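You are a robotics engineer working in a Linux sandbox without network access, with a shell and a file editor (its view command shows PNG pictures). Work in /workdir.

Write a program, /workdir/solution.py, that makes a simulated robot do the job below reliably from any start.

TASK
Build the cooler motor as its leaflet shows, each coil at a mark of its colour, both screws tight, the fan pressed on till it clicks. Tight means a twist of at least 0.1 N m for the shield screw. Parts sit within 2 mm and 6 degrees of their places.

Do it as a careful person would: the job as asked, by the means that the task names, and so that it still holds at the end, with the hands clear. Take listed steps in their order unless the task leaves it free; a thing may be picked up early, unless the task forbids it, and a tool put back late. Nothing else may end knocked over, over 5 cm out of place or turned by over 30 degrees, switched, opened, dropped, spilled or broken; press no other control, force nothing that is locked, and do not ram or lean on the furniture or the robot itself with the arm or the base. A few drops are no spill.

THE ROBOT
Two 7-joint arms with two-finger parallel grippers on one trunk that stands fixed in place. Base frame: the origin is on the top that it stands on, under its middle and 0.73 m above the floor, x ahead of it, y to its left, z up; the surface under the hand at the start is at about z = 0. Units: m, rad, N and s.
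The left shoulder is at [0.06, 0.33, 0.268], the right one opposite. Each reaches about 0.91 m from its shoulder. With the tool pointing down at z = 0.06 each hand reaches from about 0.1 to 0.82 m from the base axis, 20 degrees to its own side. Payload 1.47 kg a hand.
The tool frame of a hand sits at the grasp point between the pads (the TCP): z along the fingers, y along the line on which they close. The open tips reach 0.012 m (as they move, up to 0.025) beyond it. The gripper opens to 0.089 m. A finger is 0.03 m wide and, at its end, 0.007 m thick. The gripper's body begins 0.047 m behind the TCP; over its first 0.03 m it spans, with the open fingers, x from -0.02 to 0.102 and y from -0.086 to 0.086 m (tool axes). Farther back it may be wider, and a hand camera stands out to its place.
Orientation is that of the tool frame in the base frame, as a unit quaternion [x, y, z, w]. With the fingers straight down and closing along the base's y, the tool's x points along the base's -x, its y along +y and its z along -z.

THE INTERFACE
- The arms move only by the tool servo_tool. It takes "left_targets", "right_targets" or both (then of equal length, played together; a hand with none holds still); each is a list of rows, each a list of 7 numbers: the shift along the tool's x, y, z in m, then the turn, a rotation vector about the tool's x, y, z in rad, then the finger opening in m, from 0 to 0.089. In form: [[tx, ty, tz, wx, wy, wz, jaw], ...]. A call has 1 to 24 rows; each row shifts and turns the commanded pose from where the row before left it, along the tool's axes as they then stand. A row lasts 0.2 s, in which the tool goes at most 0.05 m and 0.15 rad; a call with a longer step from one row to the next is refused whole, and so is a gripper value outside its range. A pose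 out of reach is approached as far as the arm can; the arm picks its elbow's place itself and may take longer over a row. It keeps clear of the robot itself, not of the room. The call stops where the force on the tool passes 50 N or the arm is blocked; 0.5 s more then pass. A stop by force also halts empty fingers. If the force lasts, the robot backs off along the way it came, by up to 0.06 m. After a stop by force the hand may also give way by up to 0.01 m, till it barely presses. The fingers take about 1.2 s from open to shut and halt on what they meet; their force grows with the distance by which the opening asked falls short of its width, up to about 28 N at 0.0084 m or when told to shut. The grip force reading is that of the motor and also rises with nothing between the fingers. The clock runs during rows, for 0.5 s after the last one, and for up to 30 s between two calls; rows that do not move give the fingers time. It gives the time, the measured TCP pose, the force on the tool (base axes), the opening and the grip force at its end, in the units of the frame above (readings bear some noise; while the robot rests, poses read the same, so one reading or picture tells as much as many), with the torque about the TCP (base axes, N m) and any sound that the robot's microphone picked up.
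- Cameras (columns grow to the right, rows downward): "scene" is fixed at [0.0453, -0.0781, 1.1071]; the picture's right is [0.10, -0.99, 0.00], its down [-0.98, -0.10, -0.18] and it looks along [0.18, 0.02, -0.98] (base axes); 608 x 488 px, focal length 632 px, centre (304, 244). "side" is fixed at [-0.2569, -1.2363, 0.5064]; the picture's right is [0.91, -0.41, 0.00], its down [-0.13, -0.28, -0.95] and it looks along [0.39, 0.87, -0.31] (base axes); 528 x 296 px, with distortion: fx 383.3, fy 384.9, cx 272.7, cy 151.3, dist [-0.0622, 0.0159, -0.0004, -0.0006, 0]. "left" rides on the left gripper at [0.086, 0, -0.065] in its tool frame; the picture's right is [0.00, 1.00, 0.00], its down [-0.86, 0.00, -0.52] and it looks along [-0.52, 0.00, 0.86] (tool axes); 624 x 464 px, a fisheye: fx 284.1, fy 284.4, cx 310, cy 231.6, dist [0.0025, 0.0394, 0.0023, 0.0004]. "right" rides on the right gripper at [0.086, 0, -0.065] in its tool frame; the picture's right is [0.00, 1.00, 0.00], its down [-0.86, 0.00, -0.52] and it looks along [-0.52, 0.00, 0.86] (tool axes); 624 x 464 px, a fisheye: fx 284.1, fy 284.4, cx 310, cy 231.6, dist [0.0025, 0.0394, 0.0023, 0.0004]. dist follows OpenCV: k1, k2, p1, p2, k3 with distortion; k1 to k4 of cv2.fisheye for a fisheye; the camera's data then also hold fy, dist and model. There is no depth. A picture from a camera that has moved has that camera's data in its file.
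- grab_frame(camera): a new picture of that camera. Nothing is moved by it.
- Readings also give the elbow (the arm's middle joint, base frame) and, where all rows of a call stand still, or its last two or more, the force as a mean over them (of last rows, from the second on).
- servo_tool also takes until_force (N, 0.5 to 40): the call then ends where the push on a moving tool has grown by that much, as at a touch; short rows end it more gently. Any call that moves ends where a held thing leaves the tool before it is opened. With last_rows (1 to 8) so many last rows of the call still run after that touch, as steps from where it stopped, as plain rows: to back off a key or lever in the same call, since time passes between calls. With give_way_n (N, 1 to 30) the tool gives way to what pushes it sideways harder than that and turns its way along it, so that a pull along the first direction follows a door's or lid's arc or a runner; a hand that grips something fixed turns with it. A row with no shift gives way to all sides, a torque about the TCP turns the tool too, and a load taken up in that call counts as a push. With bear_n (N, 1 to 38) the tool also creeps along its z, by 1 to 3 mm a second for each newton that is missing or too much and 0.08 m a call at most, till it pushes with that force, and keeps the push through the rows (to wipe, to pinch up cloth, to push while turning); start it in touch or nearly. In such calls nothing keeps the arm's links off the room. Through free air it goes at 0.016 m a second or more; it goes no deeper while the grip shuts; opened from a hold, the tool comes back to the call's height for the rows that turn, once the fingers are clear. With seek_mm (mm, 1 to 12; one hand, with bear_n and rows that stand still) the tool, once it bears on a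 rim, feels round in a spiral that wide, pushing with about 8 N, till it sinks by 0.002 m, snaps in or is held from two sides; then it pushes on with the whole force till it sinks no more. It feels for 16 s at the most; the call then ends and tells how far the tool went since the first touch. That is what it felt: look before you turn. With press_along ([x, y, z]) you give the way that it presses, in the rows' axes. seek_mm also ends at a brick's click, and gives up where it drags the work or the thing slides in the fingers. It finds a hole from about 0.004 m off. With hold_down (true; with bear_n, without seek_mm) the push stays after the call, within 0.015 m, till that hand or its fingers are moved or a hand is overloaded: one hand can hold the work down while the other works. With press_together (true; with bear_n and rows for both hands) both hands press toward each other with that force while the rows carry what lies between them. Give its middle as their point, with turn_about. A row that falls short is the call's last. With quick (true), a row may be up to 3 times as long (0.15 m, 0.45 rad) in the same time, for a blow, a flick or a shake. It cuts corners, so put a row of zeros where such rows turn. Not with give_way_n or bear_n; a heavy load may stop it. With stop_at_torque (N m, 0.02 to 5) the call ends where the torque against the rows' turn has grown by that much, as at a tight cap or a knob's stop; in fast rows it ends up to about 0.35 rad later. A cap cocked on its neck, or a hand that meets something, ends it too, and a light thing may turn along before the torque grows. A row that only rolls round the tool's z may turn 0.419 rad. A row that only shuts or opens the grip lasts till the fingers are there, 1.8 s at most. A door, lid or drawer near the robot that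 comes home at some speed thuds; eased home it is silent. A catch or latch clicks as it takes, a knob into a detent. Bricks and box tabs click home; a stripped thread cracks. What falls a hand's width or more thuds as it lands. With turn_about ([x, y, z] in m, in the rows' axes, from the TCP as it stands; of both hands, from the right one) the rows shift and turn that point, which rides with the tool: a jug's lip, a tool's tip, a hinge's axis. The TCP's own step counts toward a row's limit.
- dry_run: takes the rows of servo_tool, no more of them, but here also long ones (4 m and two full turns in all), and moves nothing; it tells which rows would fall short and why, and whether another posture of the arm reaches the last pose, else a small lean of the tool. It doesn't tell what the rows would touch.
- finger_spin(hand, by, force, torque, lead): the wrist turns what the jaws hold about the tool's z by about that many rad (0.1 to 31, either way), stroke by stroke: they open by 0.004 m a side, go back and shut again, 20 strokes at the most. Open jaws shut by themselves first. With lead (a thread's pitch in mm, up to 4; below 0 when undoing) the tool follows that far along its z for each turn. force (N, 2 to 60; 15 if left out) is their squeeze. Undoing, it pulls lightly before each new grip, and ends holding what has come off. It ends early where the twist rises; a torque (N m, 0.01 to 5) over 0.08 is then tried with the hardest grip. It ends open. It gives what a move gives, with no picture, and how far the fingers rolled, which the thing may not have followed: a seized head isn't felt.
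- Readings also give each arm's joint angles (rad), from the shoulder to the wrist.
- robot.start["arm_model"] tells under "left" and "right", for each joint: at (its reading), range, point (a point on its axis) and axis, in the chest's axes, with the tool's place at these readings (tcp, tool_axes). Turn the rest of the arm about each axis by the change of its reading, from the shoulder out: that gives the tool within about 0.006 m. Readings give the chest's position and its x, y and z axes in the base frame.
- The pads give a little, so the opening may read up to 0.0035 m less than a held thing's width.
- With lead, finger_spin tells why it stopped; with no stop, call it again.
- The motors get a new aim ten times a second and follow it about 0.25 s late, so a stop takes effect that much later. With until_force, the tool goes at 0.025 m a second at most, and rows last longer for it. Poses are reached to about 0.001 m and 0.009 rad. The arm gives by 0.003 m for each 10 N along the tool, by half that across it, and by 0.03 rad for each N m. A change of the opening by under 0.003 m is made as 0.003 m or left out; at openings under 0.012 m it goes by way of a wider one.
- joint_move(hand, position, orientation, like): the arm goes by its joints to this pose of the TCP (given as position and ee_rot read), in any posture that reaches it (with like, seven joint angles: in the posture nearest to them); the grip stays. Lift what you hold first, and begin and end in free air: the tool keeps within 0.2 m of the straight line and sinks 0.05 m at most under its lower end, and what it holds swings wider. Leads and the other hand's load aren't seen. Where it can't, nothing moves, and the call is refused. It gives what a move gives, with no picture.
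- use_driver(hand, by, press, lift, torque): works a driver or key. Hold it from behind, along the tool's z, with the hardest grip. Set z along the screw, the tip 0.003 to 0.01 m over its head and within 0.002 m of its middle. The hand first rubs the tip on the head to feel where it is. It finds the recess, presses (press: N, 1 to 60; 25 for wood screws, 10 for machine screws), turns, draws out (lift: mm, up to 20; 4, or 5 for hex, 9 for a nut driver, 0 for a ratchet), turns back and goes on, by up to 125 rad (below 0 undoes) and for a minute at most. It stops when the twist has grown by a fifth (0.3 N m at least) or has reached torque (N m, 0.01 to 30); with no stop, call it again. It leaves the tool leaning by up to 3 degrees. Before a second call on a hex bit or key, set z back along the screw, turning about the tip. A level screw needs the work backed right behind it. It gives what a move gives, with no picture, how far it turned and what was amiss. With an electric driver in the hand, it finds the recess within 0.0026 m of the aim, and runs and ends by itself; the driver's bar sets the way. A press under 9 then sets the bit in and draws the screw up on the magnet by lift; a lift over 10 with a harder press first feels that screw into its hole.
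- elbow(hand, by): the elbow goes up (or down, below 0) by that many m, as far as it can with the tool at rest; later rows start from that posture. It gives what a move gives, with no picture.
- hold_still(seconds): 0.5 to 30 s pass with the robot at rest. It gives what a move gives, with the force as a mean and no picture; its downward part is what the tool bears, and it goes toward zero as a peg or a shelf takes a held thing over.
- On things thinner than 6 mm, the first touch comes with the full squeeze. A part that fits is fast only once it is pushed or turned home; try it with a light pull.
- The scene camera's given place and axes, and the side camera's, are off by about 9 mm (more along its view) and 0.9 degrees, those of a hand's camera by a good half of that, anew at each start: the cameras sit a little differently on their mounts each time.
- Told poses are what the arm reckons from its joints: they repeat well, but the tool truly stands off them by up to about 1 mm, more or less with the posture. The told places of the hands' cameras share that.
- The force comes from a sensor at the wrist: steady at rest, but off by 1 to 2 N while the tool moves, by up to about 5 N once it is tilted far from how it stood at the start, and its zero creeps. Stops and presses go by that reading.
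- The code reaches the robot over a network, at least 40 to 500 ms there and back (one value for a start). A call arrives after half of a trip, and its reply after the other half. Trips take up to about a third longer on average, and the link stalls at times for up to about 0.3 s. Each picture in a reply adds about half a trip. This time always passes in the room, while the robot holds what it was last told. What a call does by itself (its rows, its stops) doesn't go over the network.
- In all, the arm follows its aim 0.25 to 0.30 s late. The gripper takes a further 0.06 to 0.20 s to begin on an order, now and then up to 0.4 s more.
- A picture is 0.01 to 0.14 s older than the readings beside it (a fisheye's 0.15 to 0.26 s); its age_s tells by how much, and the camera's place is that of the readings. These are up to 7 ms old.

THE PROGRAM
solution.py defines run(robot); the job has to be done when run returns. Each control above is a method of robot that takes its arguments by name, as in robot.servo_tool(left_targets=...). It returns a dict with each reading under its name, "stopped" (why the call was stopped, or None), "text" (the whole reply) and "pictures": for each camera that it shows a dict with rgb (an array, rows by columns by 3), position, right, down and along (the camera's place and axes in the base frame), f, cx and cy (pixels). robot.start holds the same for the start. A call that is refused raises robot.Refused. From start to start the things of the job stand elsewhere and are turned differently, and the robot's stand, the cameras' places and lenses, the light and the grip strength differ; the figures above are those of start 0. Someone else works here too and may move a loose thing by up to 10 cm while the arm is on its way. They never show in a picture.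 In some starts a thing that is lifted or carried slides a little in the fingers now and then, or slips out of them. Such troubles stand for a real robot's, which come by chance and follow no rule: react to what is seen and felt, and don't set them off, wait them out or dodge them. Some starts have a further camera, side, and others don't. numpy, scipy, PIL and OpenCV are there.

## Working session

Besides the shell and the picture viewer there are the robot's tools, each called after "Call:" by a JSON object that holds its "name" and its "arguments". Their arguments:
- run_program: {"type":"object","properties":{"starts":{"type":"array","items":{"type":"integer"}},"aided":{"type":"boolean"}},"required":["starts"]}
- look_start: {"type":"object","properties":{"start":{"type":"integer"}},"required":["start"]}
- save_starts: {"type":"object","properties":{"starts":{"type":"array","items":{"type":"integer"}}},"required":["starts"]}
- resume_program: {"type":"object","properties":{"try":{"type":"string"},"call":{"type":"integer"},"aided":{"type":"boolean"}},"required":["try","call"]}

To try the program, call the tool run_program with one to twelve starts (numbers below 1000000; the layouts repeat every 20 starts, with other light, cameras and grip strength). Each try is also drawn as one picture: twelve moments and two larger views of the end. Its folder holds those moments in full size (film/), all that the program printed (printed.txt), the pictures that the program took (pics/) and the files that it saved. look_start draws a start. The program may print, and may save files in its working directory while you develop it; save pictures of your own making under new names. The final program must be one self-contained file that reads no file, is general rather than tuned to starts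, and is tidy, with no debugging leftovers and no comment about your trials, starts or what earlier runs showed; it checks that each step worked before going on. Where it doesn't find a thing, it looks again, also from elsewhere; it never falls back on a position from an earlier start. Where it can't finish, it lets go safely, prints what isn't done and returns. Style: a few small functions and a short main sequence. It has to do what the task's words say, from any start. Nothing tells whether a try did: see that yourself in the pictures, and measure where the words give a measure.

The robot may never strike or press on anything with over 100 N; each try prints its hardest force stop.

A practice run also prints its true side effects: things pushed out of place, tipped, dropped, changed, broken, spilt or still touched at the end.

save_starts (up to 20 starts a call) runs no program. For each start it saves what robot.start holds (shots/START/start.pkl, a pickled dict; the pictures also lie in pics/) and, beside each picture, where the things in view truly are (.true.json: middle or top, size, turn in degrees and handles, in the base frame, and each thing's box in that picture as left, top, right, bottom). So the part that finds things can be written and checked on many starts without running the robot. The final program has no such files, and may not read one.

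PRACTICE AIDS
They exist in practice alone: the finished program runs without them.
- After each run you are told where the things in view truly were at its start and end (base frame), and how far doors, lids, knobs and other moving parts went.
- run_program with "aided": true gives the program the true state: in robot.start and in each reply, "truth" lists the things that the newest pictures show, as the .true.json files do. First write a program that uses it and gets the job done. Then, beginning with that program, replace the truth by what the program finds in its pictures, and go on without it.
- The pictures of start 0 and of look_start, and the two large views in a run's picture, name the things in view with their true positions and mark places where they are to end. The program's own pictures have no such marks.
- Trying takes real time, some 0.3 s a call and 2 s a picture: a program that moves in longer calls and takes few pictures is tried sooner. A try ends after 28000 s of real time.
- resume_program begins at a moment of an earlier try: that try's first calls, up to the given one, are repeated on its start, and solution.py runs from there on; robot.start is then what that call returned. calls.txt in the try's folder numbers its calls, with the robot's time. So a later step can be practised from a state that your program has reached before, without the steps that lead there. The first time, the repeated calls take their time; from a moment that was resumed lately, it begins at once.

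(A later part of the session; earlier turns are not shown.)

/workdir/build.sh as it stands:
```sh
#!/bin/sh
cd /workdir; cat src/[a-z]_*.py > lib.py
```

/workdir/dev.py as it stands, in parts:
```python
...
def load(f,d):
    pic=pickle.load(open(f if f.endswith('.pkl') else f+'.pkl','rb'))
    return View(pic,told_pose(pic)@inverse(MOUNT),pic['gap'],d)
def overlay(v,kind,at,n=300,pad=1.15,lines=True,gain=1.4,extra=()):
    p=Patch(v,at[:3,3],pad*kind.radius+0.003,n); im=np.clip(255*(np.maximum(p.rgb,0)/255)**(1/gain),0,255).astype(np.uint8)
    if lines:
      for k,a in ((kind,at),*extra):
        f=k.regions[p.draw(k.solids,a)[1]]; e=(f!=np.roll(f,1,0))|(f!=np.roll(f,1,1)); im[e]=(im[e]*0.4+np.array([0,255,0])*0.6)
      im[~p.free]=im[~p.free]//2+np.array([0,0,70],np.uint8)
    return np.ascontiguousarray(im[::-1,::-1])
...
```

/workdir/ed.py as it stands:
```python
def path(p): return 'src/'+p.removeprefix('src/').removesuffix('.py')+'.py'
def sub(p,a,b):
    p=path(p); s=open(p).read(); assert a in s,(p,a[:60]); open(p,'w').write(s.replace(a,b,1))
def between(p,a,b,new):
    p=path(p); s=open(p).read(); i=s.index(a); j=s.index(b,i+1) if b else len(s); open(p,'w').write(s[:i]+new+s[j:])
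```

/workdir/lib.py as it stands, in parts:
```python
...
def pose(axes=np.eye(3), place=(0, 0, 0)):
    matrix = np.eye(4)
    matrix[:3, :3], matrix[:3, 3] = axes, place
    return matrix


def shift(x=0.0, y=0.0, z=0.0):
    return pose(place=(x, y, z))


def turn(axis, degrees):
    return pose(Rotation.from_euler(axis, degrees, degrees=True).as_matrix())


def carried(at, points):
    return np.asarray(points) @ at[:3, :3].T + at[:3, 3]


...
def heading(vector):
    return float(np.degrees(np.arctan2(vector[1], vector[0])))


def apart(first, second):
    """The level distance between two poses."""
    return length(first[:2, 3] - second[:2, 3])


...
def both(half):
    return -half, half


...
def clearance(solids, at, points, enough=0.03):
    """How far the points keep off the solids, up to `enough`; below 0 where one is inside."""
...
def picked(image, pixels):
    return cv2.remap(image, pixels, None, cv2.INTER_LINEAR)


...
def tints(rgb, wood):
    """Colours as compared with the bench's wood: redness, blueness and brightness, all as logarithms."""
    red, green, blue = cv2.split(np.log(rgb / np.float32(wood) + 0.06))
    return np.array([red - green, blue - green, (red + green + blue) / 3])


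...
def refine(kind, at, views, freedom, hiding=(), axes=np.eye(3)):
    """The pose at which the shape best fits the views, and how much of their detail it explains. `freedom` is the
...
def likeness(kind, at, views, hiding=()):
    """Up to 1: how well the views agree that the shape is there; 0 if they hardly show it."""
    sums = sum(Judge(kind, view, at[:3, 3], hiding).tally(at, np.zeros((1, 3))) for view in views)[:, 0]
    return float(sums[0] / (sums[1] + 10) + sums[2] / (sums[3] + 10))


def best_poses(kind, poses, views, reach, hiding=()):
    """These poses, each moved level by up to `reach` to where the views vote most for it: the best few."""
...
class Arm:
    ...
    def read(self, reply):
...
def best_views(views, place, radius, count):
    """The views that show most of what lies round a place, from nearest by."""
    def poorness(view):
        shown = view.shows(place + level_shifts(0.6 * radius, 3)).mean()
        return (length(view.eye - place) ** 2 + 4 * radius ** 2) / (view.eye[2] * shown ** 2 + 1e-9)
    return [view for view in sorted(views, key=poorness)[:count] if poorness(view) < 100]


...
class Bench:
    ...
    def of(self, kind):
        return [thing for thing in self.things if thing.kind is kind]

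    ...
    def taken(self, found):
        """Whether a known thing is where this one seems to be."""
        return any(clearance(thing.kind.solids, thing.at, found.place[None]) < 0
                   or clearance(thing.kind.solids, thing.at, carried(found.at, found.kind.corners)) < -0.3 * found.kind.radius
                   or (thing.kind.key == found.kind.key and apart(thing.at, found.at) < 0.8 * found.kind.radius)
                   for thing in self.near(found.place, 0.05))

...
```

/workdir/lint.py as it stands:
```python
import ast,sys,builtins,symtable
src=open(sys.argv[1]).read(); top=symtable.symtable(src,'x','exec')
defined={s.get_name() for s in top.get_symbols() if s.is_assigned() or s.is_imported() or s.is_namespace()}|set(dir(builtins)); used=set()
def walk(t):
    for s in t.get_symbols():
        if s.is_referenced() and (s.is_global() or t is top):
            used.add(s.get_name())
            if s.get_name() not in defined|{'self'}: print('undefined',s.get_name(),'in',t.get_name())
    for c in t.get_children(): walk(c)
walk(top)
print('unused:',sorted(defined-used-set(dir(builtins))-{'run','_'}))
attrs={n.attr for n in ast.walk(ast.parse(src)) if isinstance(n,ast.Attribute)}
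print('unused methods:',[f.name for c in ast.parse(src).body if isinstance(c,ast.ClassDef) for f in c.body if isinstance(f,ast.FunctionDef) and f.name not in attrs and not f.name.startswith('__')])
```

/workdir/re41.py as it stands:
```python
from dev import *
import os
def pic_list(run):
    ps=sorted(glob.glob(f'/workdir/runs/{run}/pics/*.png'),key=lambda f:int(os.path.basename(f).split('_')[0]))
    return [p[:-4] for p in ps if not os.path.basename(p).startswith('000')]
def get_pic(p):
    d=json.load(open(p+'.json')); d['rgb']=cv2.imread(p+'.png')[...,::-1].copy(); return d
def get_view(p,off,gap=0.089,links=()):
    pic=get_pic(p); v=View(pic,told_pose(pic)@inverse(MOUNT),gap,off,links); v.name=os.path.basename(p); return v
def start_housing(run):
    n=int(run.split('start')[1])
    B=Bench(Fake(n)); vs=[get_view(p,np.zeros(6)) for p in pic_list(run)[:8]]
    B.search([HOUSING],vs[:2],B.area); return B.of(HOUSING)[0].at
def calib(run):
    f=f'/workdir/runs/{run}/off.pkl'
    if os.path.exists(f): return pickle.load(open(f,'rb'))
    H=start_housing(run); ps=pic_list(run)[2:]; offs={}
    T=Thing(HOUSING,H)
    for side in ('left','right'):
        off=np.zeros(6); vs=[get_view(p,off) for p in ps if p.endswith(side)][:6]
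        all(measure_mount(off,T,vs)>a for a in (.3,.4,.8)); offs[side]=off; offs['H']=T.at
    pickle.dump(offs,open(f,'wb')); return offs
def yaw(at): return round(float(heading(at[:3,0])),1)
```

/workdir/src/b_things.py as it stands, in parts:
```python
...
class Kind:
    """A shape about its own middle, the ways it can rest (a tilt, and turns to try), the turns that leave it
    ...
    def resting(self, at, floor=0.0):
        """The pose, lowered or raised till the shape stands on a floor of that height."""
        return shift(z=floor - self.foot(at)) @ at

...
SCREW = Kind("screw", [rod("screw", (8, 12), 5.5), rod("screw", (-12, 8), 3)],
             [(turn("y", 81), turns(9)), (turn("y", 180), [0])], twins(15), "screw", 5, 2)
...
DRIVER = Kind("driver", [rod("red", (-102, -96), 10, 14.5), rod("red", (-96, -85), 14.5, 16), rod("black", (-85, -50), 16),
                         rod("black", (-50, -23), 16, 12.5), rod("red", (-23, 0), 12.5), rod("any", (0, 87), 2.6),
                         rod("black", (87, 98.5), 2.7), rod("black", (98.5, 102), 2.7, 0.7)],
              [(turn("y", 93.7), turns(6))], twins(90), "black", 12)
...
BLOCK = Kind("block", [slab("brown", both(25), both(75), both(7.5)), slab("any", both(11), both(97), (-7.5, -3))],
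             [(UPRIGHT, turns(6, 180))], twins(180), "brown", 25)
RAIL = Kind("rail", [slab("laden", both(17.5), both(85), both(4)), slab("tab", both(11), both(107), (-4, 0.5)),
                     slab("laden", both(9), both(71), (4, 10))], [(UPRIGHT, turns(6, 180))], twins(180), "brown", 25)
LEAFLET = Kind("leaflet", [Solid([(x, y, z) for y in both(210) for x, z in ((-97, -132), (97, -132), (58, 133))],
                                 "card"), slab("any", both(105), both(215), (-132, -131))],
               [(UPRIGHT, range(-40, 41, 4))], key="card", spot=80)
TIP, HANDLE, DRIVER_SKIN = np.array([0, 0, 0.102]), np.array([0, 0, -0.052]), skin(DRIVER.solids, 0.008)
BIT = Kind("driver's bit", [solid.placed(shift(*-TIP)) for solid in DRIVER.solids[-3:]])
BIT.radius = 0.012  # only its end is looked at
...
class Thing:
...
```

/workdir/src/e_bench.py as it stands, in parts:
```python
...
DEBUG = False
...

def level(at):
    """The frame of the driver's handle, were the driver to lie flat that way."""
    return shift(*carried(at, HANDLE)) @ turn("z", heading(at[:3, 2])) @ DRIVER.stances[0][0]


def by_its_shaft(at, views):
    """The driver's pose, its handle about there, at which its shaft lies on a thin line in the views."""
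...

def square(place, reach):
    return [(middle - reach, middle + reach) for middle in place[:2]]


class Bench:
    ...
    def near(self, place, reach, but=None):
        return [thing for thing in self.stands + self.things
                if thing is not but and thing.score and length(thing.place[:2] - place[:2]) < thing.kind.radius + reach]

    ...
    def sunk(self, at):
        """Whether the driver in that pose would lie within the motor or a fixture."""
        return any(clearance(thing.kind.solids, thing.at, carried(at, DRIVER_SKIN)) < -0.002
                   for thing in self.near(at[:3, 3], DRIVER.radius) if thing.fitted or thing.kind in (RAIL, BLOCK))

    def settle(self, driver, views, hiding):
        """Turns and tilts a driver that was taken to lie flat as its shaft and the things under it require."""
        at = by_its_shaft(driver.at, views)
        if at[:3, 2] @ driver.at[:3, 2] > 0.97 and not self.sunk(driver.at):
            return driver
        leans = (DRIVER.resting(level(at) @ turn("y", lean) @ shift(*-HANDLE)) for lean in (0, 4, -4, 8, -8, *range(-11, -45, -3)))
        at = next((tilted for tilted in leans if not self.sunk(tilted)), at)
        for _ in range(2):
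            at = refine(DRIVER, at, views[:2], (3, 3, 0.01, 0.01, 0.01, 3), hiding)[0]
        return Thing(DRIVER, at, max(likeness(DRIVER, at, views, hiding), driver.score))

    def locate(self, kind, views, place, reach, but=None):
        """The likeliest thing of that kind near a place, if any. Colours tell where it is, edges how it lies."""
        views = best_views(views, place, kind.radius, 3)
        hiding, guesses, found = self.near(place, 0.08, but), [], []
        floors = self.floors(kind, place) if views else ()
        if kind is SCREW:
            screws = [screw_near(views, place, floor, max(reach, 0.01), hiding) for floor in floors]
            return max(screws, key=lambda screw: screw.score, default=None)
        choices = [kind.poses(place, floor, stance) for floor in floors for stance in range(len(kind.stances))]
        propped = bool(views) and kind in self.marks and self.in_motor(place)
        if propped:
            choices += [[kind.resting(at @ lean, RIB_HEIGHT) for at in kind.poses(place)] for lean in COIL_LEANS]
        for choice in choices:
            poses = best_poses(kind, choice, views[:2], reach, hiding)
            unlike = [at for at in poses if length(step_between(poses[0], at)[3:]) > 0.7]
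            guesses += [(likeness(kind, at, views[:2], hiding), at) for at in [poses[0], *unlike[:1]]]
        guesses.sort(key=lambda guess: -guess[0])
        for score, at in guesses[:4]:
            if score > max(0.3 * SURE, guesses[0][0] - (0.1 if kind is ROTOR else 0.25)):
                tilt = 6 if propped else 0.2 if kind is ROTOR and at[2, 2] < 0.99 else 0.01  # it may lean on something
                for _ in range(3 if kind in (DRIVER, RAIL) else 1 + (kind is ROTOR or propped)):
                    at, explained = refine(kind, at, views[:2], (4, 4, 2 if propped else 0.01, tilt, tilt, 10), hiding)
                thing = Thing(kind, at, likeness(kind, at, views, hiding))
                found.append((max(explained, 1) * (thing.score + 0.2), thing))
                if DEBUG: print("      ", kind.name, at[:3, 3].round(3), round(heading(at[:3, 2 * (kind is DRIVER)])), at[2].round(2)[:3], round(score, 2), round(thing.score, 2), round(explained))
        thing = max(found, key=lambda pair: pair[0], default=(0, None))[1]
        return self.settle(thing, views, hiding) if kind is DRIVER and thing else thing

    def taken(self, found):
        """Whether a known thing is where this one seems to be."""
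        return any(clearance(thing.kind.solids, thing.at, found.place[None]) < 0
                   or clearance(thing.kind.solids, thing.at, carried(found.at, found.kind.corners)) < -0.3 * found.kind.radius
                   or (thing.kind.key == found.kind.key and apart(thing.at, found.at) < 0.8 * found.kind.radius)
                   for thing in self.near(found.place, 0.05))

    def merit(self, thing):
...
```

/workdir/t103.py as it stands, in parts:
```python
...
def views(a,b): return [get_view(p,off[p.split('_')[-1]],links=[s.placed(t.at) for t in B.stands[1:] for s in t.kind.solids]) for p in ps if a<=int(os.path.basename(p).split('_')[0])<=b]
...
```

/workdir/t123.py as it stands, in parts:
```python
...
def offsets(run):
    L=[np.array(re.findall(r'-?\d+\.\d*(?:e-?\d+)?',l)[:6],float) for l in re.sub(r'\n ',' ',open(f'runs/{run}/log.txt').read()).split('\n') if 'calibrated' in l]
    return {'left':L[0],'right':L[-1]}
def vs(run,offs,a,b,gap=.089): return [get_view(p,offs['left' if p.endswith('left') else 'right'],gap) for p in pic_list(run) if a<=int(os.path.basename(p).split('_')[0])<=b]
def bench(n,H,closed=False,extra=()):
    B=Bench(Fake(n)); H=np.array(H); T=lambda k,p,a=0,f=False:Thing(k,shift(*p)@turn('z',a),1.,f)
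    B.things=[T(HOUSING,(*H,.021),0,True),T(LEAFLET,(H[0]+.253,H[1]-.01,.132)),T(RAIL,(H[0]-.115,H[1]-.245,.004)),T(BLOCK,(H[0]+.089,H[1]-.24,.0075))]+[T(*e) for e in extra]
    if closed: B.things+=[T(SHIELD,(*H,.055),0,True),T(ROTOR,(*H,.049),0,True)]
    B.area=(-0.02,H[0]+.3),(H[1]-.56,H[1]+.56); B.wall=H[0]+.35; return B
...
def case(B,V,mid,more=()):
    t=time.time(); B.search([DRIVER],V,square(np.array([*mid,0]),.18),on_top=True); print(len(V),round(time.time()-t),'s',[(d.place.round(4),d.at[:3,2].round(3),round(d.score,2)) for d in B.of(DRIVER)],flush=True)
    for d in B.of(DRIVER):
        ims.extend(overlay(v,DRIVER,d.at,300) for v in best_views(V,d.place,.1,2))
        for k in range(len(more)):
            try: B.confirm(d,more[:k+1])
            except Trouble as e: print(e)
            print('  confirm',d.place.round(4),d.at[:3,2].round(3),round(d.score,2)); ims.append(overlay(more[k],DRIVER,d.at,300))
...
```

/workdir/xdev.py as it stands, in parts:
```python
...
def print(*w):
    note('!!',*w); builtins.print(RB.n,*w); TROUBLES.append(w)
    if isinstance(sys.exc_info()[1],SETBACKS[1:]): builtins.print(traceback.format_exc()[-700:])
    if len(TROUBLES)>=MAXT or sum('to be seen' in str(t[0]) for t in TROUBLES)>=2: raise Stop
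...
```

```bash
cd /workdir; python - <<'EOF'
from ed import *
between('src/e_bench.py', '    def settle(self', '    def locate(self', '''    def settle(self, driver, views, hiding):
        """Turns and tilts a driver that was taken to lie flat, as its shaft and the things under it require."""
        poses = by_its_shaft(driver.at, views)
        if poses[0][:3, 2] @ driver.at[:3, 2] > 0 and not self.sunk(driver.at):
            return driver
        at = next((at for at in poses if not self.sunk(at)), poses[0])
        at = refine(DRIVER, at, views[:2], (2, 2, 0.01, 0.01, 0.01, 1), hiding)[0]
        return Thing(DRIVER, at, max(likeness(DRIVER, at, views, hiding), driver.score))

''')
between('src/e_bench.py', 'def level(at)', 'def square(', '''def by_its_shaft(flat, views):
    """Poses of the driver with its handle about there; first those whose shaft lies on a thin line in the views."""
    middle = shift(*carried(flat, HANDLE))
    leaning = [DRIVER.resting(middle @ pose(flat[:3, :3]) @ turn("y", lean) @ shift(*-HANDLE), floor)
               for lean, floor in DRIVER_LEANS]
    poses = np.concatenate([middle @ turn("z", angle) @ inverse(middle) @ leaning for angle in np.r_[-12:13, 168:193]])
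    along = poses[:, :3, 2] @ flat[:3, 2]
    lines = np.array([[(0, y, z, 1) for z in np.linspace(0.012, 0.096, 15)] for y in (0, *both(0.0055))])
    points, merit = np.einsum("pij,lkj->lpki", poses[:, :3], lines), 0.1 * (along > 0) - 0.12 * np.arccos(np.abs(along) - 1e-9)
    for view in views:
        pixels = [view.pixels(line) for line in points]
        on, *beside = (tints(picked(np.float32(view.rgb), line), view.wood).T * (1, 1, 0.2) for line in pixels)
        seen = np.min([picked(view.free, line).T for line in pixels], axis=0) > 0
        merit += (np.linalg.norm(on - beside, axis=3).min(0).clip(0, 0.2) * seen).mean(0)
    if DEBUG: print("    shaft", [(round(heading(poses[i][:3, 2])), poses[i][2, 2].round(2), merit[i].round(3)) for s in (1, -1) for i in [np.argmax(merit - 9 * (s * along < 0))]])
    return poses[np.argsort(-merit)]


''')
sub('src/b_things.py', 'BIT = Kind(', '''DRIVER_LEANS = [(lean, 0) for lean in range(-39, 13, 3)] + [(-3.7, 0.014)]  # each with the height of its lowest point
BIT = Kind(''')
sub('src/e_bench.py', '''                   or (thing.kind.key == found.kind.key and apart(thing.at, found.at) < 0.8 * found.kind.radius)
''', '''                   or (thing.kind.key == found.kind.key
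                       and apart(thing.at, found.at) < 0.8 * min(found.kind.radius, thing.kind.radius))
''')
EOF
./build.sh; cat >> t123.py <<'EOF'
EOF
cat > t124.py <<'EOF'
# flat driver at home: survey views and confirm views of several runs must leave it flat and the right way round
import sys; sys.argv=[sys.argv[0],'none']+sys.argv[1:]
src=open('t123.py').read().split("if sys.argv[1]=='a'")[0]; exec(src)
lib.DEBUG=True
r='047_start140'; o=offsets(r); case(bench(140,(.355,-.09)),vs(r,o,30,73),(.33,-.40),vs(r,o,78,82,.0345))
r='047_start143'; o=offsets(r); case(bench(143,(.304,.059)),vs(r,o,30,78),(.28,-.23),vs(r,o,79,85,.0345))
cv2.imwrite('v/dc.jpg',np.hstack(ims)[...,::-1])
EOF
export OMP_NUM_THREADS=1; (timeout 150 python t123.py a 1 > o1.txt 2>&1 &  (timeout 150 python t123.py b 1; timeout 100 python t124.py) > o2.txt 2>&1; wait); cat o1.txt o2.txt | sed 's/np.float..//g' | grep -v "^       driver" | cut -c1-170 | head -60; python mont.py v/a.jpg v/da.jpg v/db.jpg v/dc.jpg -c 1 -s 0.8 >/dev/null 2>&1
```

```text
    shaft [(-37, (0.09), (0.342)), (155, (0.25), (0.566))]
4 8 s [(array([ 0.431 , -0.1381,  0.0377]), array([-0.889,  0.386,  0.247]), 0.62)]
    shaft [(19, (-0.12), (0.694)), (-159, (0.09), (0.023))]
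4 9 s [(array([ 0.1894, -0.1519,  0.03  ]), array([0.96 , 0.278, 0.   ]), 0.58)]
    shaft [(12, (-0.06), (0.118)), (-167, (0.04), (0.008))]
  confirm [ 0.1866 -0.1457  0.0243] [ 0.947  0.235 -0.22 ] 0.68
    shaft [(7, (-0.01), (0.5)), (-166, (-0.06), (0.032))]
4 13 s []
    shaft [(16, (0.04), (0.671)), (-157, (0.44), (0.031))]
4 9 s [(array([ 0.1884, -0.1493,  0.03  ]), array([0.961, 0.278, 0.   ]), 0.6)]
    shaft [(83, (-0.06), (0.659)), (-89, (-0.06), (0.04))]
17 8 s [(array([ 0.3165, -0.4225,  0.0127]), array([ 0.125,  0.99 , -0.064]), 0.57)]
    shaft [(82, (-0.17), (0.207)), (-97, (0.04), (0.021))]
  confirm [ 0.3166 -0.4244  0.0127] [ 0.119  0.991 -0.064] 0.69
    shaft [(83, (-0.06), (0.407)), (-89, (-0.12), (0.067))]
  confirm [ 0.3167 -0.4232  0.0127] [ 0.12   0.991 -0.064] 0.67
    shaft [(96, (-0.06), (0.621)), (-89, (-0.06), (0.093))]
17 8 s [(array([ 0.2794, -0.2252,  0.0127]), array([-0.107,  0.992, -0.065]), 0.61)]
    shaft [(96, (-0.06), (0.22)), (-89, (-0.01), (0.042))]
  confirm [ 0.2798 -0.2246  0.0127] [-0.109  0.992 -0.064] 0.71
    shaft [(96, (-0.06), (0.414)), (-89, (-0.06), (0.121))]
  confirm [ 0.2798 -0.2236  0.0127] [-0.109  0.992 -0.065] 0.71
```

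```bash
cd /workdir; python - <<'EOF'
from ed import *
between('src/e_bench.py', '    def sunk(self', '    def locate(self', '''    def sunk(self, at):
        """Whether the driver in that pose would lie within the motor or a fixture; it may lie between the rail's pegs."""
        return any(clearance(thing.kind.solids[:2 if thing.kind is RAIL else None], thing.at, carried(at, DRIVER_SKIN)) < -0.002
                   for thing in self.near(at[:3, 3], DRIVER.radius) if thing.fitted or thing.kind in (RAIL, BLOCK))

    def settle(self, driver, views, hiding):
        """Turns and tilts a driver that was taken to lie flat, as its shaft and the things under it require."""
        def free(poses):
            return next((at for at in poses if not self.sunk(at)), poses[0])

        poses = by_its_shaft(driver.at, views)
        if poses[0][:3, 2] @ driver.at[:3, 2] > 0 and not self.sunk(driver.at):
            return driver
        at = free(by_its_shaft(best_poses(DRIVER, [free(poses)], views[:2], 0.02, hiding)[0], views))
        at = refine(DRIVER, at, views[:2], (2, 2, 0.01, 0.01, 0.01, 1), hiding)[0]
        return Thing(DRIVER, at, max(likeness(DRIVER, at, views, hiding), driver.score))

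''')
between('src/e_bench.py', 'def by_its_shaft(', '    for view in views:\n        pixels = [view.pixels(line)', '''def by_its_shaft(at, views):
    """Poses of the driver with its handle about there; first the plain ones whose shaft lies on a thin line in the views."""
    middle, flat = shift(*carried(at, HANDLE)), turn("z", heading(at[:3, 2])) @ DRIVER.stances[0][0]
    leaning = [DRIVER.resting(middle @ flat @ turn("y", lean) @ shift(*-HANDLE), floor) for lean, floor in DRIVER_LEANS]
    poses = np.concatenate([middle @ turn("z", angle) @ inverse(middle) @ leaning for angle in np.r_[-12:13, 168:193]])
    along, heights = poses[:, :3, 2] @ flat[:3, 2], poses[:, 2] @ np.r_[HANDLE, 1]
    lines = np.array([[(0, y, z, 1) for z in np.linspace(0.012, 0.096, 15)] for y in (0, *both(0.0055))])
    points = np.einsum("pij,lkj->lpki", poses[:, :3], lines)
    merit = 0.1 * (along > 0) - 0.1 * np.arccos(np.abs(along) - 1e-9) - 4 * heights
''')
EOF
./build.sh; export OMP_NUM_THREADS=1; (timeout 150 python t123.py a 1 > o1.txt 2>&1 &  (timeout 150 python t123.py b 1) > o2.txt 2>&1; wait); cat o1.txt o2.txt | sed 's/np.float..//g' | grep -v "^       driver" | cut -c1-170 | head -60; python - <<'EOF'
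import cv2,numpy as np
a,b=[cv2.imread(f'/workdir/v/d{x}.jpg') for x in 'ab']; w=max(a.shape[1],b.shape[1])
cv2.imwrite('/workdir/v/a.jpg',cv2.resize(np.vstack([np.pad(i,((0,0),(0,w-i.shape[1]),(0,0))) for i in (a,b)]),None,fx=.8,fy=.8))
EOF
```

```text
    shaft [(-37, (0.09), (0.271)), (155, (0.25), (0.47))]
    shaft [(156, (0.25), (0.552)), (-36, (-0.01), (0.129))]
4 8 s [(array([ 0.4305, -0.1378,  0.0378]), array([-0.89 ,  0.384,  0.247]), 0.64)]
    shaft [(17, (-0.01), (0.628)), (-160, (-0.01), (-0.044))]
    shaft [(19, (-0.06), (0.628)), (-164, (-0.06), (-0.041))]
4 9 s [(array([ 0.1915, -0.1472,  0.0194]), array([0.96 , 0.276, 0.04 ]), 0.67)]
    shaft [(12, (-0.06), (0.054)), (-166, (-0.01), (-0.06))]
    shaft [(12, (-0.06), (0.054)), (-166, (-0.01), (-0.06))]
  confirm [ 0.1899 -0.1463  0.0194] [0.962 0.268 0.04 ] 0.71
    shaft [(7, (-0.01), (0.437)), (-166, (-0.06), (-0.03))]
    shaft [(1, (0.35), (0.451)), (-175, (-0.06), (-0.022))]
4 13 s []
    shaft [(16, (0.04), (0.605)), (-167, (-0.01), (-0.045))]
    shaft [(16, (0.04), (0.607)), (-163, (0.04), (-0.041))]
4 8 s [(array([ 0.1905, -0.1466,  0.0194]), array([0.963, 0.265, 0.04 ]), 0.66)]
```

View /workdir/v/a.jpg

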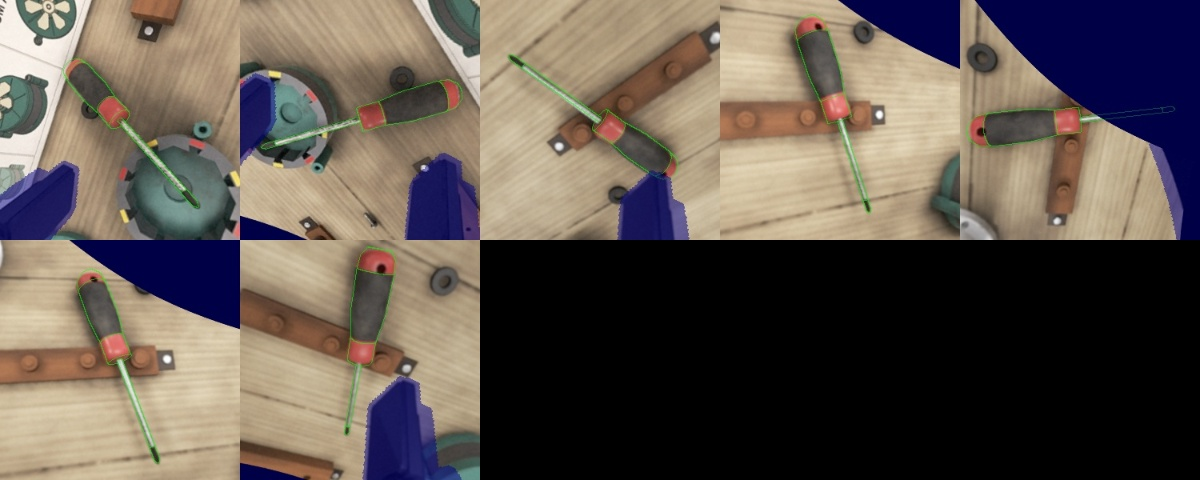

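```bash
cd /workdir; cat > t125.py <<'EOF'
import sys; sys.argv=[sys.argv[0],'none']
src=open('t123.py').read().split("if sys.argv[1]=='a'")[0]; exec(src)
r='047_start143'; o=offsets(r); B=bench(143,(.304,.059),extra=[(SCREW,(.352,-.121,.004))]); V=vs(r,o,99,107); lib.DEBUG=True
d=B.locate(DRIVER,V,np.array([.39,-.128,0.01]),.075); print(d.place,d.at[:3,2],d.score,B.taken(d),likeness(DRIVER,d.at,best_views(V,d.place,.1,3),B.near(d.place,.08)))
ims=[overlay(v,DRIVER,d.at,300,extra=[(BLOCK,B.of(BLOCK)[0].at)]) for v in best_views(V,d.place,.1,3)]
cv2.imwrite('v/a.jpg',np.hstack(ims)[...,::-1])
EOF
OMP_NUM_THREADS=1 python t125.py 2>&1 | sed 's/np.float..//g' | tail -8 | cut -c1-200
```

```text
       driver [ 0.438 -0.134  0.013] -3 [-1.   -0.   -0.06] 0.34 0.21 8
       driver [ 0.333 -0.133  0.013] 179 [-1.    0.   -0.06] 0.29 0.15 4
    shaft [(1, (0.35), (0.434)), (-175, (-0.06), (-0.021))]
    shaft [(1, (0.35), (0.426)), (-173, (-0.06), (-0.01))]
[ 0.4415 -0.1216  0.03  ] [ 0.9876  0.1569 -0.    ] 0.3698601484815793 True 0.47267708743102754
```

View /workdir/v/a.jpg

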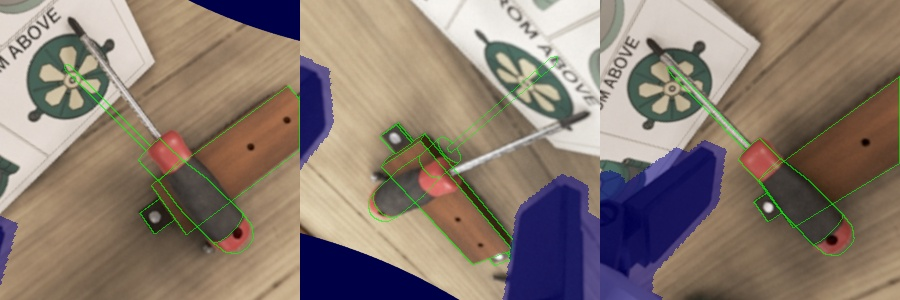

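```bash
cd /workdir; python - <<'EOF'
from ed import *
sub('src/e_bench.py', '''    return poses[np.argsort(-merit)]''', '''    return poses[np.argsort(-merit)[:np.sum(merit > merit.max() - 0.12)]]''')
sub('src/e_bench.py', '''"""Poses of the driver with its handle about there; first the plain ones whose shaft lies on a thin line in the views."""''',
 '''"""The likely poses of the driver with its handle about there, best first: its shaft shows as a thin line."""''')
EOF
./build.sh; export OMP_NUM_THREADS=1; (timeout 150 python t123.py a 1 > o1.txt 2>&1 &  (timeout 150 python t123.py b 1; timeout 100 python t124.py) > o2.txt 2>&1; wait); cat o1.txt o2.txt | sed 's/np.float..//g' | grep -v "^       driver\|shaft" | cut -c1-170 | head -60; python final.py; python -c "import solution"; diff final_v3.py solution.py | head -120
```

```text
4 8 s [(array([ 0.4305, -0.1378,  0.0378]), array([-0.89 ,  0.384,  0.247]), 0.64)]
4 9 s [(array([ 0.1915, -0.1472,  0.0194]), array([0.96 , 0.276, 0.04 ]), 0.67)]
  confirm [ 0.1899 -0.1463  0.0194] [0.962 0.268 0.04 ] 0.71
4 13 s []
4 8 s [(array([ 0.1905, -0.1466,  0.0194]), array([0.963, 0.265, 0.04 ]), 0.66)]
17 7 s [(array([ 0.3165, -0.4225,  0.0127]), array([ 0.125,  0.99 , -0.064]), 0.57)]
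  confirm [ 0.3166 -0.4244  0.0127] [ 0.119  0.991 -0.064] 0.69
  confirm [ 0.3167 -0.4232  0.0127] [ 0.12   0.991 -0.064] 0.67
17 8 s [(array([ 0.2794, -0.2252,  0.0127]), array([-0.107,  0.992, -0.065]), 0.61)]
  confirm [ 0.2798 -0.2246  0.0127] [-0.109  0.992 -0.064] 0.71
  confirm [ 0.2798 -0.2236  0.0127] [-0.109  0.992 -0.065] 0.71
unused: []
unused methods: []
2188 lines; longest 130 
304c304,305
< TIP = np.array([0, 0, 0.102])
---
> TIP, HANDLE, DRIVER_SKIN = np.array([0, 0, 0.102]), np.array([0, 0, -0.052]), skin(DRIVER.solids, 0.008)
> DRIVER_LEANS = [(lean, 0) for lean in range(-39, 13, 3)] + [(-3.7, 0.014)]  # each with the height of its lowest point
898a900,916
> def by_its_shaft(at, views):
>     """The likely poses of the driver with its handle about there, best first: its shaft shows as a thin line."""
>     middle, flat = shift(*carried(at, HANDLE)), turn("z", heading(at[:3, 2])) @ DRIVER.stances[0][0]
>     leaning = [DRIVER.resting(middle @ flat @ turn("y", lean) @ shift(*-HANDLE), floor) for lean, floor in DRIVER_LEANS]
>     poses = np.concatenate([middle @ turn("z", angle) @ inverse(middle) @ leaning for angle in np.r_[-12:13, 168:193]])
>     along, heights = poses[:, :3, 2] @ flat[:3, 2], poses[:, 2] @ np.r_[HANDLE, 1]
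>     lines = np.array([[(0, y, z, 1) for z in np.linspace(0.012, 0.096, 15)] for y in (0, *both(0.0055))])
>     points = np.einsum("pij,lkj->lpki", poses[:, :3], lines)
>     merit = 0.1 * (along > 0) - 0.1 * np.arccos(np.abs(along) - 1e-9) - 4 * heights
>     for view in views:
>         pixels = [view.pixels(line) for line in points]
>         on, *beside = (tints(picked(np.float32(view.rgb), line), view.wood).T * (1, 1, 0.2) for line in pixels)
>         seen = np.min([picked(view.free, line).T for line in pixels], axis=0) > 0
>         merit += (np.linalg.norm(on - beside, axis=3).min(0).clip(0, 0.2) * seen).mean(0)
>     return poses[np.argsort(-merit)[:np.sum(merit > merit.max() - 0.12)]]
> 
> 
947a966,982
>     def sunk(self, at):
>         """Whether the driver in that pose would lie within the motor or a fixture; it may lie between the rail's pegs."""
>         return any(clearance(thing.kind.solids[:2 if thing.kind is RAIL else None], thing.at, carried(at, DRIVER_SKIN)) < -0.002
>                    for thing in self.near(at[:3, 3], DRIVER.radius) if thing.fitted or thing.kind in (RAIL, BLOCK))
> 
>     def settle(self, driver, views, hiding):
>         """Turns and tilts a driver that was taken to lie flat, as its shaft and the things under it require."""
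>         def free(poses):
>             return next((at for at in poses if not self.sunk(at)), poses[0])
> 
>         poses = by_its_shaft(driver.at, views)
>         if poses[0][:3, 2] @ driver.at[:3, 2] > 0 and not self.sunk(driver.at):
>             return driver
>         at = free(by_its_shaft(best_poses(DRIVER, [free(poses)], views[:2], 0.02, hiding)[0], views))
>         at = refine(DRIVER, at, views[:2], (2, 2, 0.01, 0.01, 0.01, 1), hiding)[0]
>         return Thing(DRIVER, at, max(likeness(DRIVER, at, views, hiding), driver.score))
> 
972c1007,1008
<         return max(found, key=lambda pair: pair[0], default=(0, None))[1]
---
>         thing = max(found, key=lambda pair: pair[0], default=(0, None))[1]
>         return self.settle(thing, views, hiding) if kind is DRIVER and thing else thing
978c1014,1015
<                    or (thing.kind.key == found.kind.key and apart(thing.at, found.at) < 0.8 * found.kind.radius)
---
>                    or (thing.kind.key == found.kind.key
>                        and apart(thing.at, found.at) < 0.8 * min(found.kind.radius, thing.kind.radius))
1443c1480,1482
<     DRIVER: holds(-14, 27.5, 10, leans=[-90]) + holds(-14, 27.5, 4, leans=(-115, -65, 65, 115), cost=2)}
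---
>     DRIVER: [hold for height, width, cost in ((-14, 27.5, 0), (-60, 32, 1), (-42, 32, 1.5), (-80, 32, 2), (25, 5.2, 4))
>              for hold in holds(height, width, min(width, 9), leans=both(90), cost=cost, spare=0.014)
>              + holds(height, width, 3, leans=(-120, -90, -60, 60, 90, 120), cost=cost + 2, spare=0.008)]}
1555,1556c1594,1596
<     arm.feel(shift(z=0.012) @ tool, pace=0.004)
<     arm.feel(shift(z=-0.006) @ tool)
---
>     force = 10 if thing.kind is DRIVER else 3  # the driver levels itself between the pads
>     arm.feel(shift(z=0.012) @ tool, force, pace=0.004)
>     arm.feel(shift(z=-0.006) @ tool, force)
```

```bash
cd /workdir; cat > t125.py <<'EOF'
import sys; sys.argv=[sys.argv[0],'none']
src=open('t123.py').read().split("if sys.argv[1]=='a'")[0]; exec(src)
r='047_start143'; o=offsets(r); B=bench(143,(.304,.059),extra=[(SCREW,(.352,-.121,.004))]); V=vs(r,o,99,107)
L=[t for t in pickle.load(open('b143.pkl','rb'))[0] if t[0]=='leaflet'][0][1]; print(yaw(L)); B.of(LEAFLET)[0].at=L
d=B.locate(DRIVER,V,np.array([.39,-.128,0.01]),.075); print(d.place,d.at[:3,2],d.score,B.taken(d),[(t.kind.name,round(clearance(t.kind.solids,t.at,carried(d.at,DRIVER.corners)),4)) for t in B.near(d.place,.05)])
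case(B,V,(.448,-.125),vs(r,o,113,117,.04))
cv2.imwrite('v/a.jpg',np.hstack(ims)[...,::-1])
EOF
OMP_NUM_THREADS=1 python t125.py 2>&1 | sed 's/np.float..//g' | tail -8 | cut -c1-250
```

```text
Traceback (most recent call last):
  File "/workdir/t125.py", line 7, in <module>
    cv2.imwrite('v/a.jpg',np.hstack(ims)[...,::-1])
                          ~~~~~~~~~^^^^^
ValueError: need at least one array to concatenate
```

```bash
cd /workdir; OMP_NUM_THREADS=1 python t125.py 2>/dev/null | sed 's/np.float..//g' | tail -8 | cut -c1-250
```

```text
6.4
[ 0.4397 -0.13    0.0469] [0.9374 0.032  0.3469] 0.6007359714889906 False [('post', 0.03), ('leaflet', -0.0078), ('block', -0.0004)]
4 16 s []
```

```bash
cd /workdir; ls -la solution.py final_v*.py; diff <(cat solution.py) <(cat final_v3.py) | head -220; ls runs 2>/dev/null | tail -5; ls
```

```text
-rw-r--r-- 1 agent agent 102424 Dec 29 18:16 final_v1.py
-rw-r--r-- 1 agent agent 105307 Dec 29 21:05 final_v2.py
-rw-r--r-- 1 agent agent 108577 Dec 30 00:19 final_v3.py
-rw-r--r-- 1 agent agent 111574 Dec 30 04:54 solution.py
304,305c304
< TIP, HANDLE, DRIVER_SKIN = np.array([0, 0, 0.102]), np.array([0, 0, -0.052]), skin(DRIVER.solids, 0.008)
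< DRIVER_LEANS = [(lean, 0) for lean in range(-39, 13, 3)] + [(-3.7, 0.014)]  # each with the height of its lowest point
---
> TIP = np.array([0, 0, 0.102])
900,916d898
< def by_its_shaft(at, views):
<     """The likely poses of the driver with its handle about there, best first: its shaft shows as a thin line."""
<     middle, flat = shift(*carried(at, HANDLE)), turn("z", heading(at[:3, 2])) @ DRIVER.stances[0][0]
<     leaning = [DRIVER.resting(middle @ flat @ turn("y", lean) @ shift(*-HANDLE), floor) for lean, floor in DRIVER_LEANS]
<     poses = np.concatenate([middle @ turn("z", angle) @ inverse(middle) @ leaning for angle in np.r_[-12:13, 168:193]])
<     along, heights = poses[:, :3, 2] @ flat[:3, 2], poses[:, 2] @ np.r_[HANDLE, 1]
<     lines = np.array([[(0, y, z, 1) for z in np.linspace(0.012, 0.096, 15)] for y in (0, *both(0.0055))])
<     points = np.einsum("pij,lkj->lpki", poses[:, :3], lines)
<     merit = 0.1 * (along > 0) - 0.1 * np.arccos(np.abs(along) - 1e-9) - 4 * heights
<     for view in views:
<         pixels = [view.pixels(line) for line in points]
<         on, *beside = (tints(picked(np.float32(view.rgb), line), view.wood).T * (1, 1, 0.2) for line in pixels)
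<         seen = np.min([picked(view.free, line).T for line in pixels], axis=0) > 0
<         merit += (np.linalg.norm(on - beside, axis=3).min(0).clip(0, 0.2) * seen).mean(0)
<     return poses[np.argsort(-merit)[:np.sum(merit > merit.max() - 0.12)]]
< 
< 
966,982d947
<     def sunk(self, at):
<         """Whether the driver in that pose would lie within the motor or a fixture; it may lie between the rail's pegs."""
<         return any(clearance(thing.kind.solids[:2 if thing.kind is RAIL else None], thing.at, carried(at, DRIVER_SKIN)) < -0.002
<                    for thing in self.near(at[:3, 3], DRIVER.radius) if thing.fitted or thing.kind in (RAIL, BLOCK))
< 
<     def settle(self, driver, views, hiding):
<         """Turns and tilts a driver that was taken to lie flat, as its shaft and the things under it require."""
<         def free(poses):
<             return next((at for at in poses if not self.sunk(at)), poses[0])
< 
<         poses = by_its_shaft(driver.at, views)
<         if poses[0][:3, 2] @ driver.at[:3, 2] > 0 and not self.sunk(driver.at):
<             return driver
<         at = free(by_its_shaft(best_poses(DRIVER, [free(poses)], views[:2], 0.02, hiding)[0], views))
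<         at = refine(DRIVER, at, views[:2], (2, 2, 0.01, 0.01, 0.01, 1), hiding)[0]
<         return Thing(DRIVER, at, max(likeness(DRIVER, at, views, hiding), driver.score))
< 
1007,1008c972
<         thing = max(found, key=lambda pair: pair[0], default=(0, None))[1]
<         return self.settle(thing, views, hiding) if kind is DRIVER and thing else thing
---
>         return max(found, key=lambda pair: pair[0], default=(0, None))[1]
1014,1015c978
<                    or (thing.kind.key == found.kind.key
<                        and apart(thing.at, found.at) < 0.8 * min(found.kind.radius, thing.kind.radius))
---
>                    or (thing.kind.key == found.kind.key and apart(thing.at, found.at) < 0.8 * found.kind.radius)
1480,1482c1443
<     DRIVER: [hold for height, width, cost in ((-14, 27.5, 0), (-60, 32, 1), (-42, 32, 1.5), (-80, 32, 2), (25, 5.2, 4))
<              for hold in holds(height, width, min(width, 9), leans=both(90), cost=cost, spare=0.014)
<              + holds(height, width, 3, leans=(-120, -90, -60, 60, 90, 120), cost=cost + 2, spare=0.008)]}
---
>     DRIVER: holds(-14, 27.5, 10, leans=[-90]) + holds(-14, 27.5, 4, leans=(-115, -65, 65, 115), cost=2)}
1594,1596c1555,1556
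<     force = 10 if thing.kind is DRIVER else 3  # the driver levels itself between the pads
<     arm.feel(shift(z=0.012) @ tool, force, pace=0.004)
<     arm.feel(shift(z=-0.006) @ tool, force)
---
>     arm.feel(shift(z=0.012) @ tool, pace=0.004)
>     arm.feel(shift(z=-0.006) @ tool)
046_start157
046_start158
046_start159
047_start140
047_start143
b129.pkl
b143.pkl
build.sh
cache_020_start13.pkl
cache_020_start16.pkl
cache_020_start2.pkl
cache_020_start3.pkl
cache_021_start0.pkl
cam.py
d143_852.pkl
d143_866.pkl
d143_964.pkl
dev.py
dry_all.pkl
dry_pts.pkl
dry_pts2.pkl
dry_pts3.pkl
dry_pts4.pkl
e1.py
e10.py
e11.py
e12.py
e2.py
e3.py
e4.py
e5.py
e6.py
e7.py
e8.py
e9.py
e_1.py
e_10.py
e_11.py
e_12.py
e_13.py
e_14.py
e_2.py
e_3.py
e_4.py
e_5.py
e_6.py
e_7.py
e_8.py
e_9.py
ed.py
fallen.pkl
final.py
final_v1.py
final_v2.py
final_v3.py
lg.py
lib.py
lib_039.py
lint.py
mc1.out
mc1.py
mc1.txt
mk.sh
mont.py
o1.txt
o2.txt
off.pkl
old_e_arm.py
p1.py
p2.py
p3.py
pics
pm.py
re41.py
rotor_cases.pkl
runs
screws.pkl
shots
solution.py
src
src_v1
src_v2
src_v3
start0
t1.py
t10.py
t100.py
t101.py
t102.py
t103.py
t104.py
t105.py
t106.py
t107.py
t108.py
t109.py
t11.py
t110.py
t111.py
t12.py
t120.py
t121.py
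t122.py
t123.py
t124.py
t125.py
t13.py
t14.py
t15.py
t16.py
t17.py
t18.py
t19.py
t2.py
t20.py
t21.py
t22.py
t23.py
t24.py
t25.py
t26.py
t27.py
t28.py
t29.py
t3.py
t30.py
t31.py
t32.py
t33.py
t34.py
t35.py
t36.py
t37.py
t38.py
t39.py
t4.py
t40.py
t41.py
t42.py
t43.py
t44.py
t45.py
t46.py
t47.py
t48.py
t49.py
t5.py
t50.py
t51.py
t52.py
t53.py
t54.py
t55.py
t56.py
t57.py
t58.py
t59.py
t6.py
t60.py
t61.py
t62.py
t63.py
t64.py
t65.py
t66.py
t67.py
t68.py
t69.py
t7.py
t70.py
t71.py
t72.py
t73.py
t74.py
t75.py
t76.py
t77.py
t78.py
t79.py
t8.py
t80.py
t80b.py
t81.py
t82.py
t83.py
t84.py
t85.py
t86.py
t9.py
t90.py
t91.py
t92.py
t93.py
t94.py
t95.py
t96.py
t97.py
t98.py
t98b.py
t99.py
tints.pkl
tints2.pkl
tl.py
top.txt
v
watch.sh
x1.py
x2.py
x_collect.py
x_drive.py
x_exp.py
x_exp2.py
x_exp3.py
x_exp4.py
x_map.py
x_probe.py
x_probe2.py
x_probe3.py
xdev.py
xlib.py
```

```bash
cd /workdir; ./build.sh; python final.py | tail -3; cp solution.py final_v4.py; python -c "import ast;ast.parse(open('solution.py').read())"; for d in runs/046_* runs/047_*; do echo $d $(stat -c '%y' $d/printed.txt | cut -c12-19) $(ls -tr $d/pics | head -1 | xargs -I{} stat -c '%y' $d/pics/{} | cut -c12-19) $(wc -l < $d/calls.txt); done; grep -n "note(\|DEBUG\|drop_test\|experiment" solution.py | head; pgrep -af python | head
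```

```text
unused: []
unused methods: []
2188 lines; longest 130 
runs/046_start140 02:37:31 00:00:00 1483
runs/046_start141 01:49:51 00:00:00 869
runs/046_start143 02:08:56 00:00:00 1359
runs/046_start148 02:20:57 00:00:00 1138
runs/046_start149 01:53:30 00:00:00 879
runs/046_start150 02:03:22 00:00:00 1035
runs/046_start151 02:21:53 00:00:00 1089
runs/046_start153 01:58:55 00:00:00 920
runs/046_start156 02:02:26 00:00:00 936
runs/046_start157 02:11:56 00:00:00 1076
runs/046_start158 02:09:01 00:00:00 1052
runs/046_start159 02:32:26 00:00:00 1206
runs/047_start140 03:44:21 00:00:00 314
runs/047_start143 03:22:20 00:00:00 108
```

```bash
cd /workdir; for d in runs/03[5-9]_* runs/04[0-5]_*; do echo $d $(stat -c '%y' $d/printed.txt | cut -c9-16) $(wc -l < $d/calls.txt); done | column -c 200; ls runs/046_start141 | head; tail -2 runs/046_start141/calls.txt | cut -c1-160
```

```text
calls.txt
film
film.png
pics
printed.txt
solution.py
868 1942.4 s servo_tool
869 1945.0 s joint_movebash: column: command not found
```

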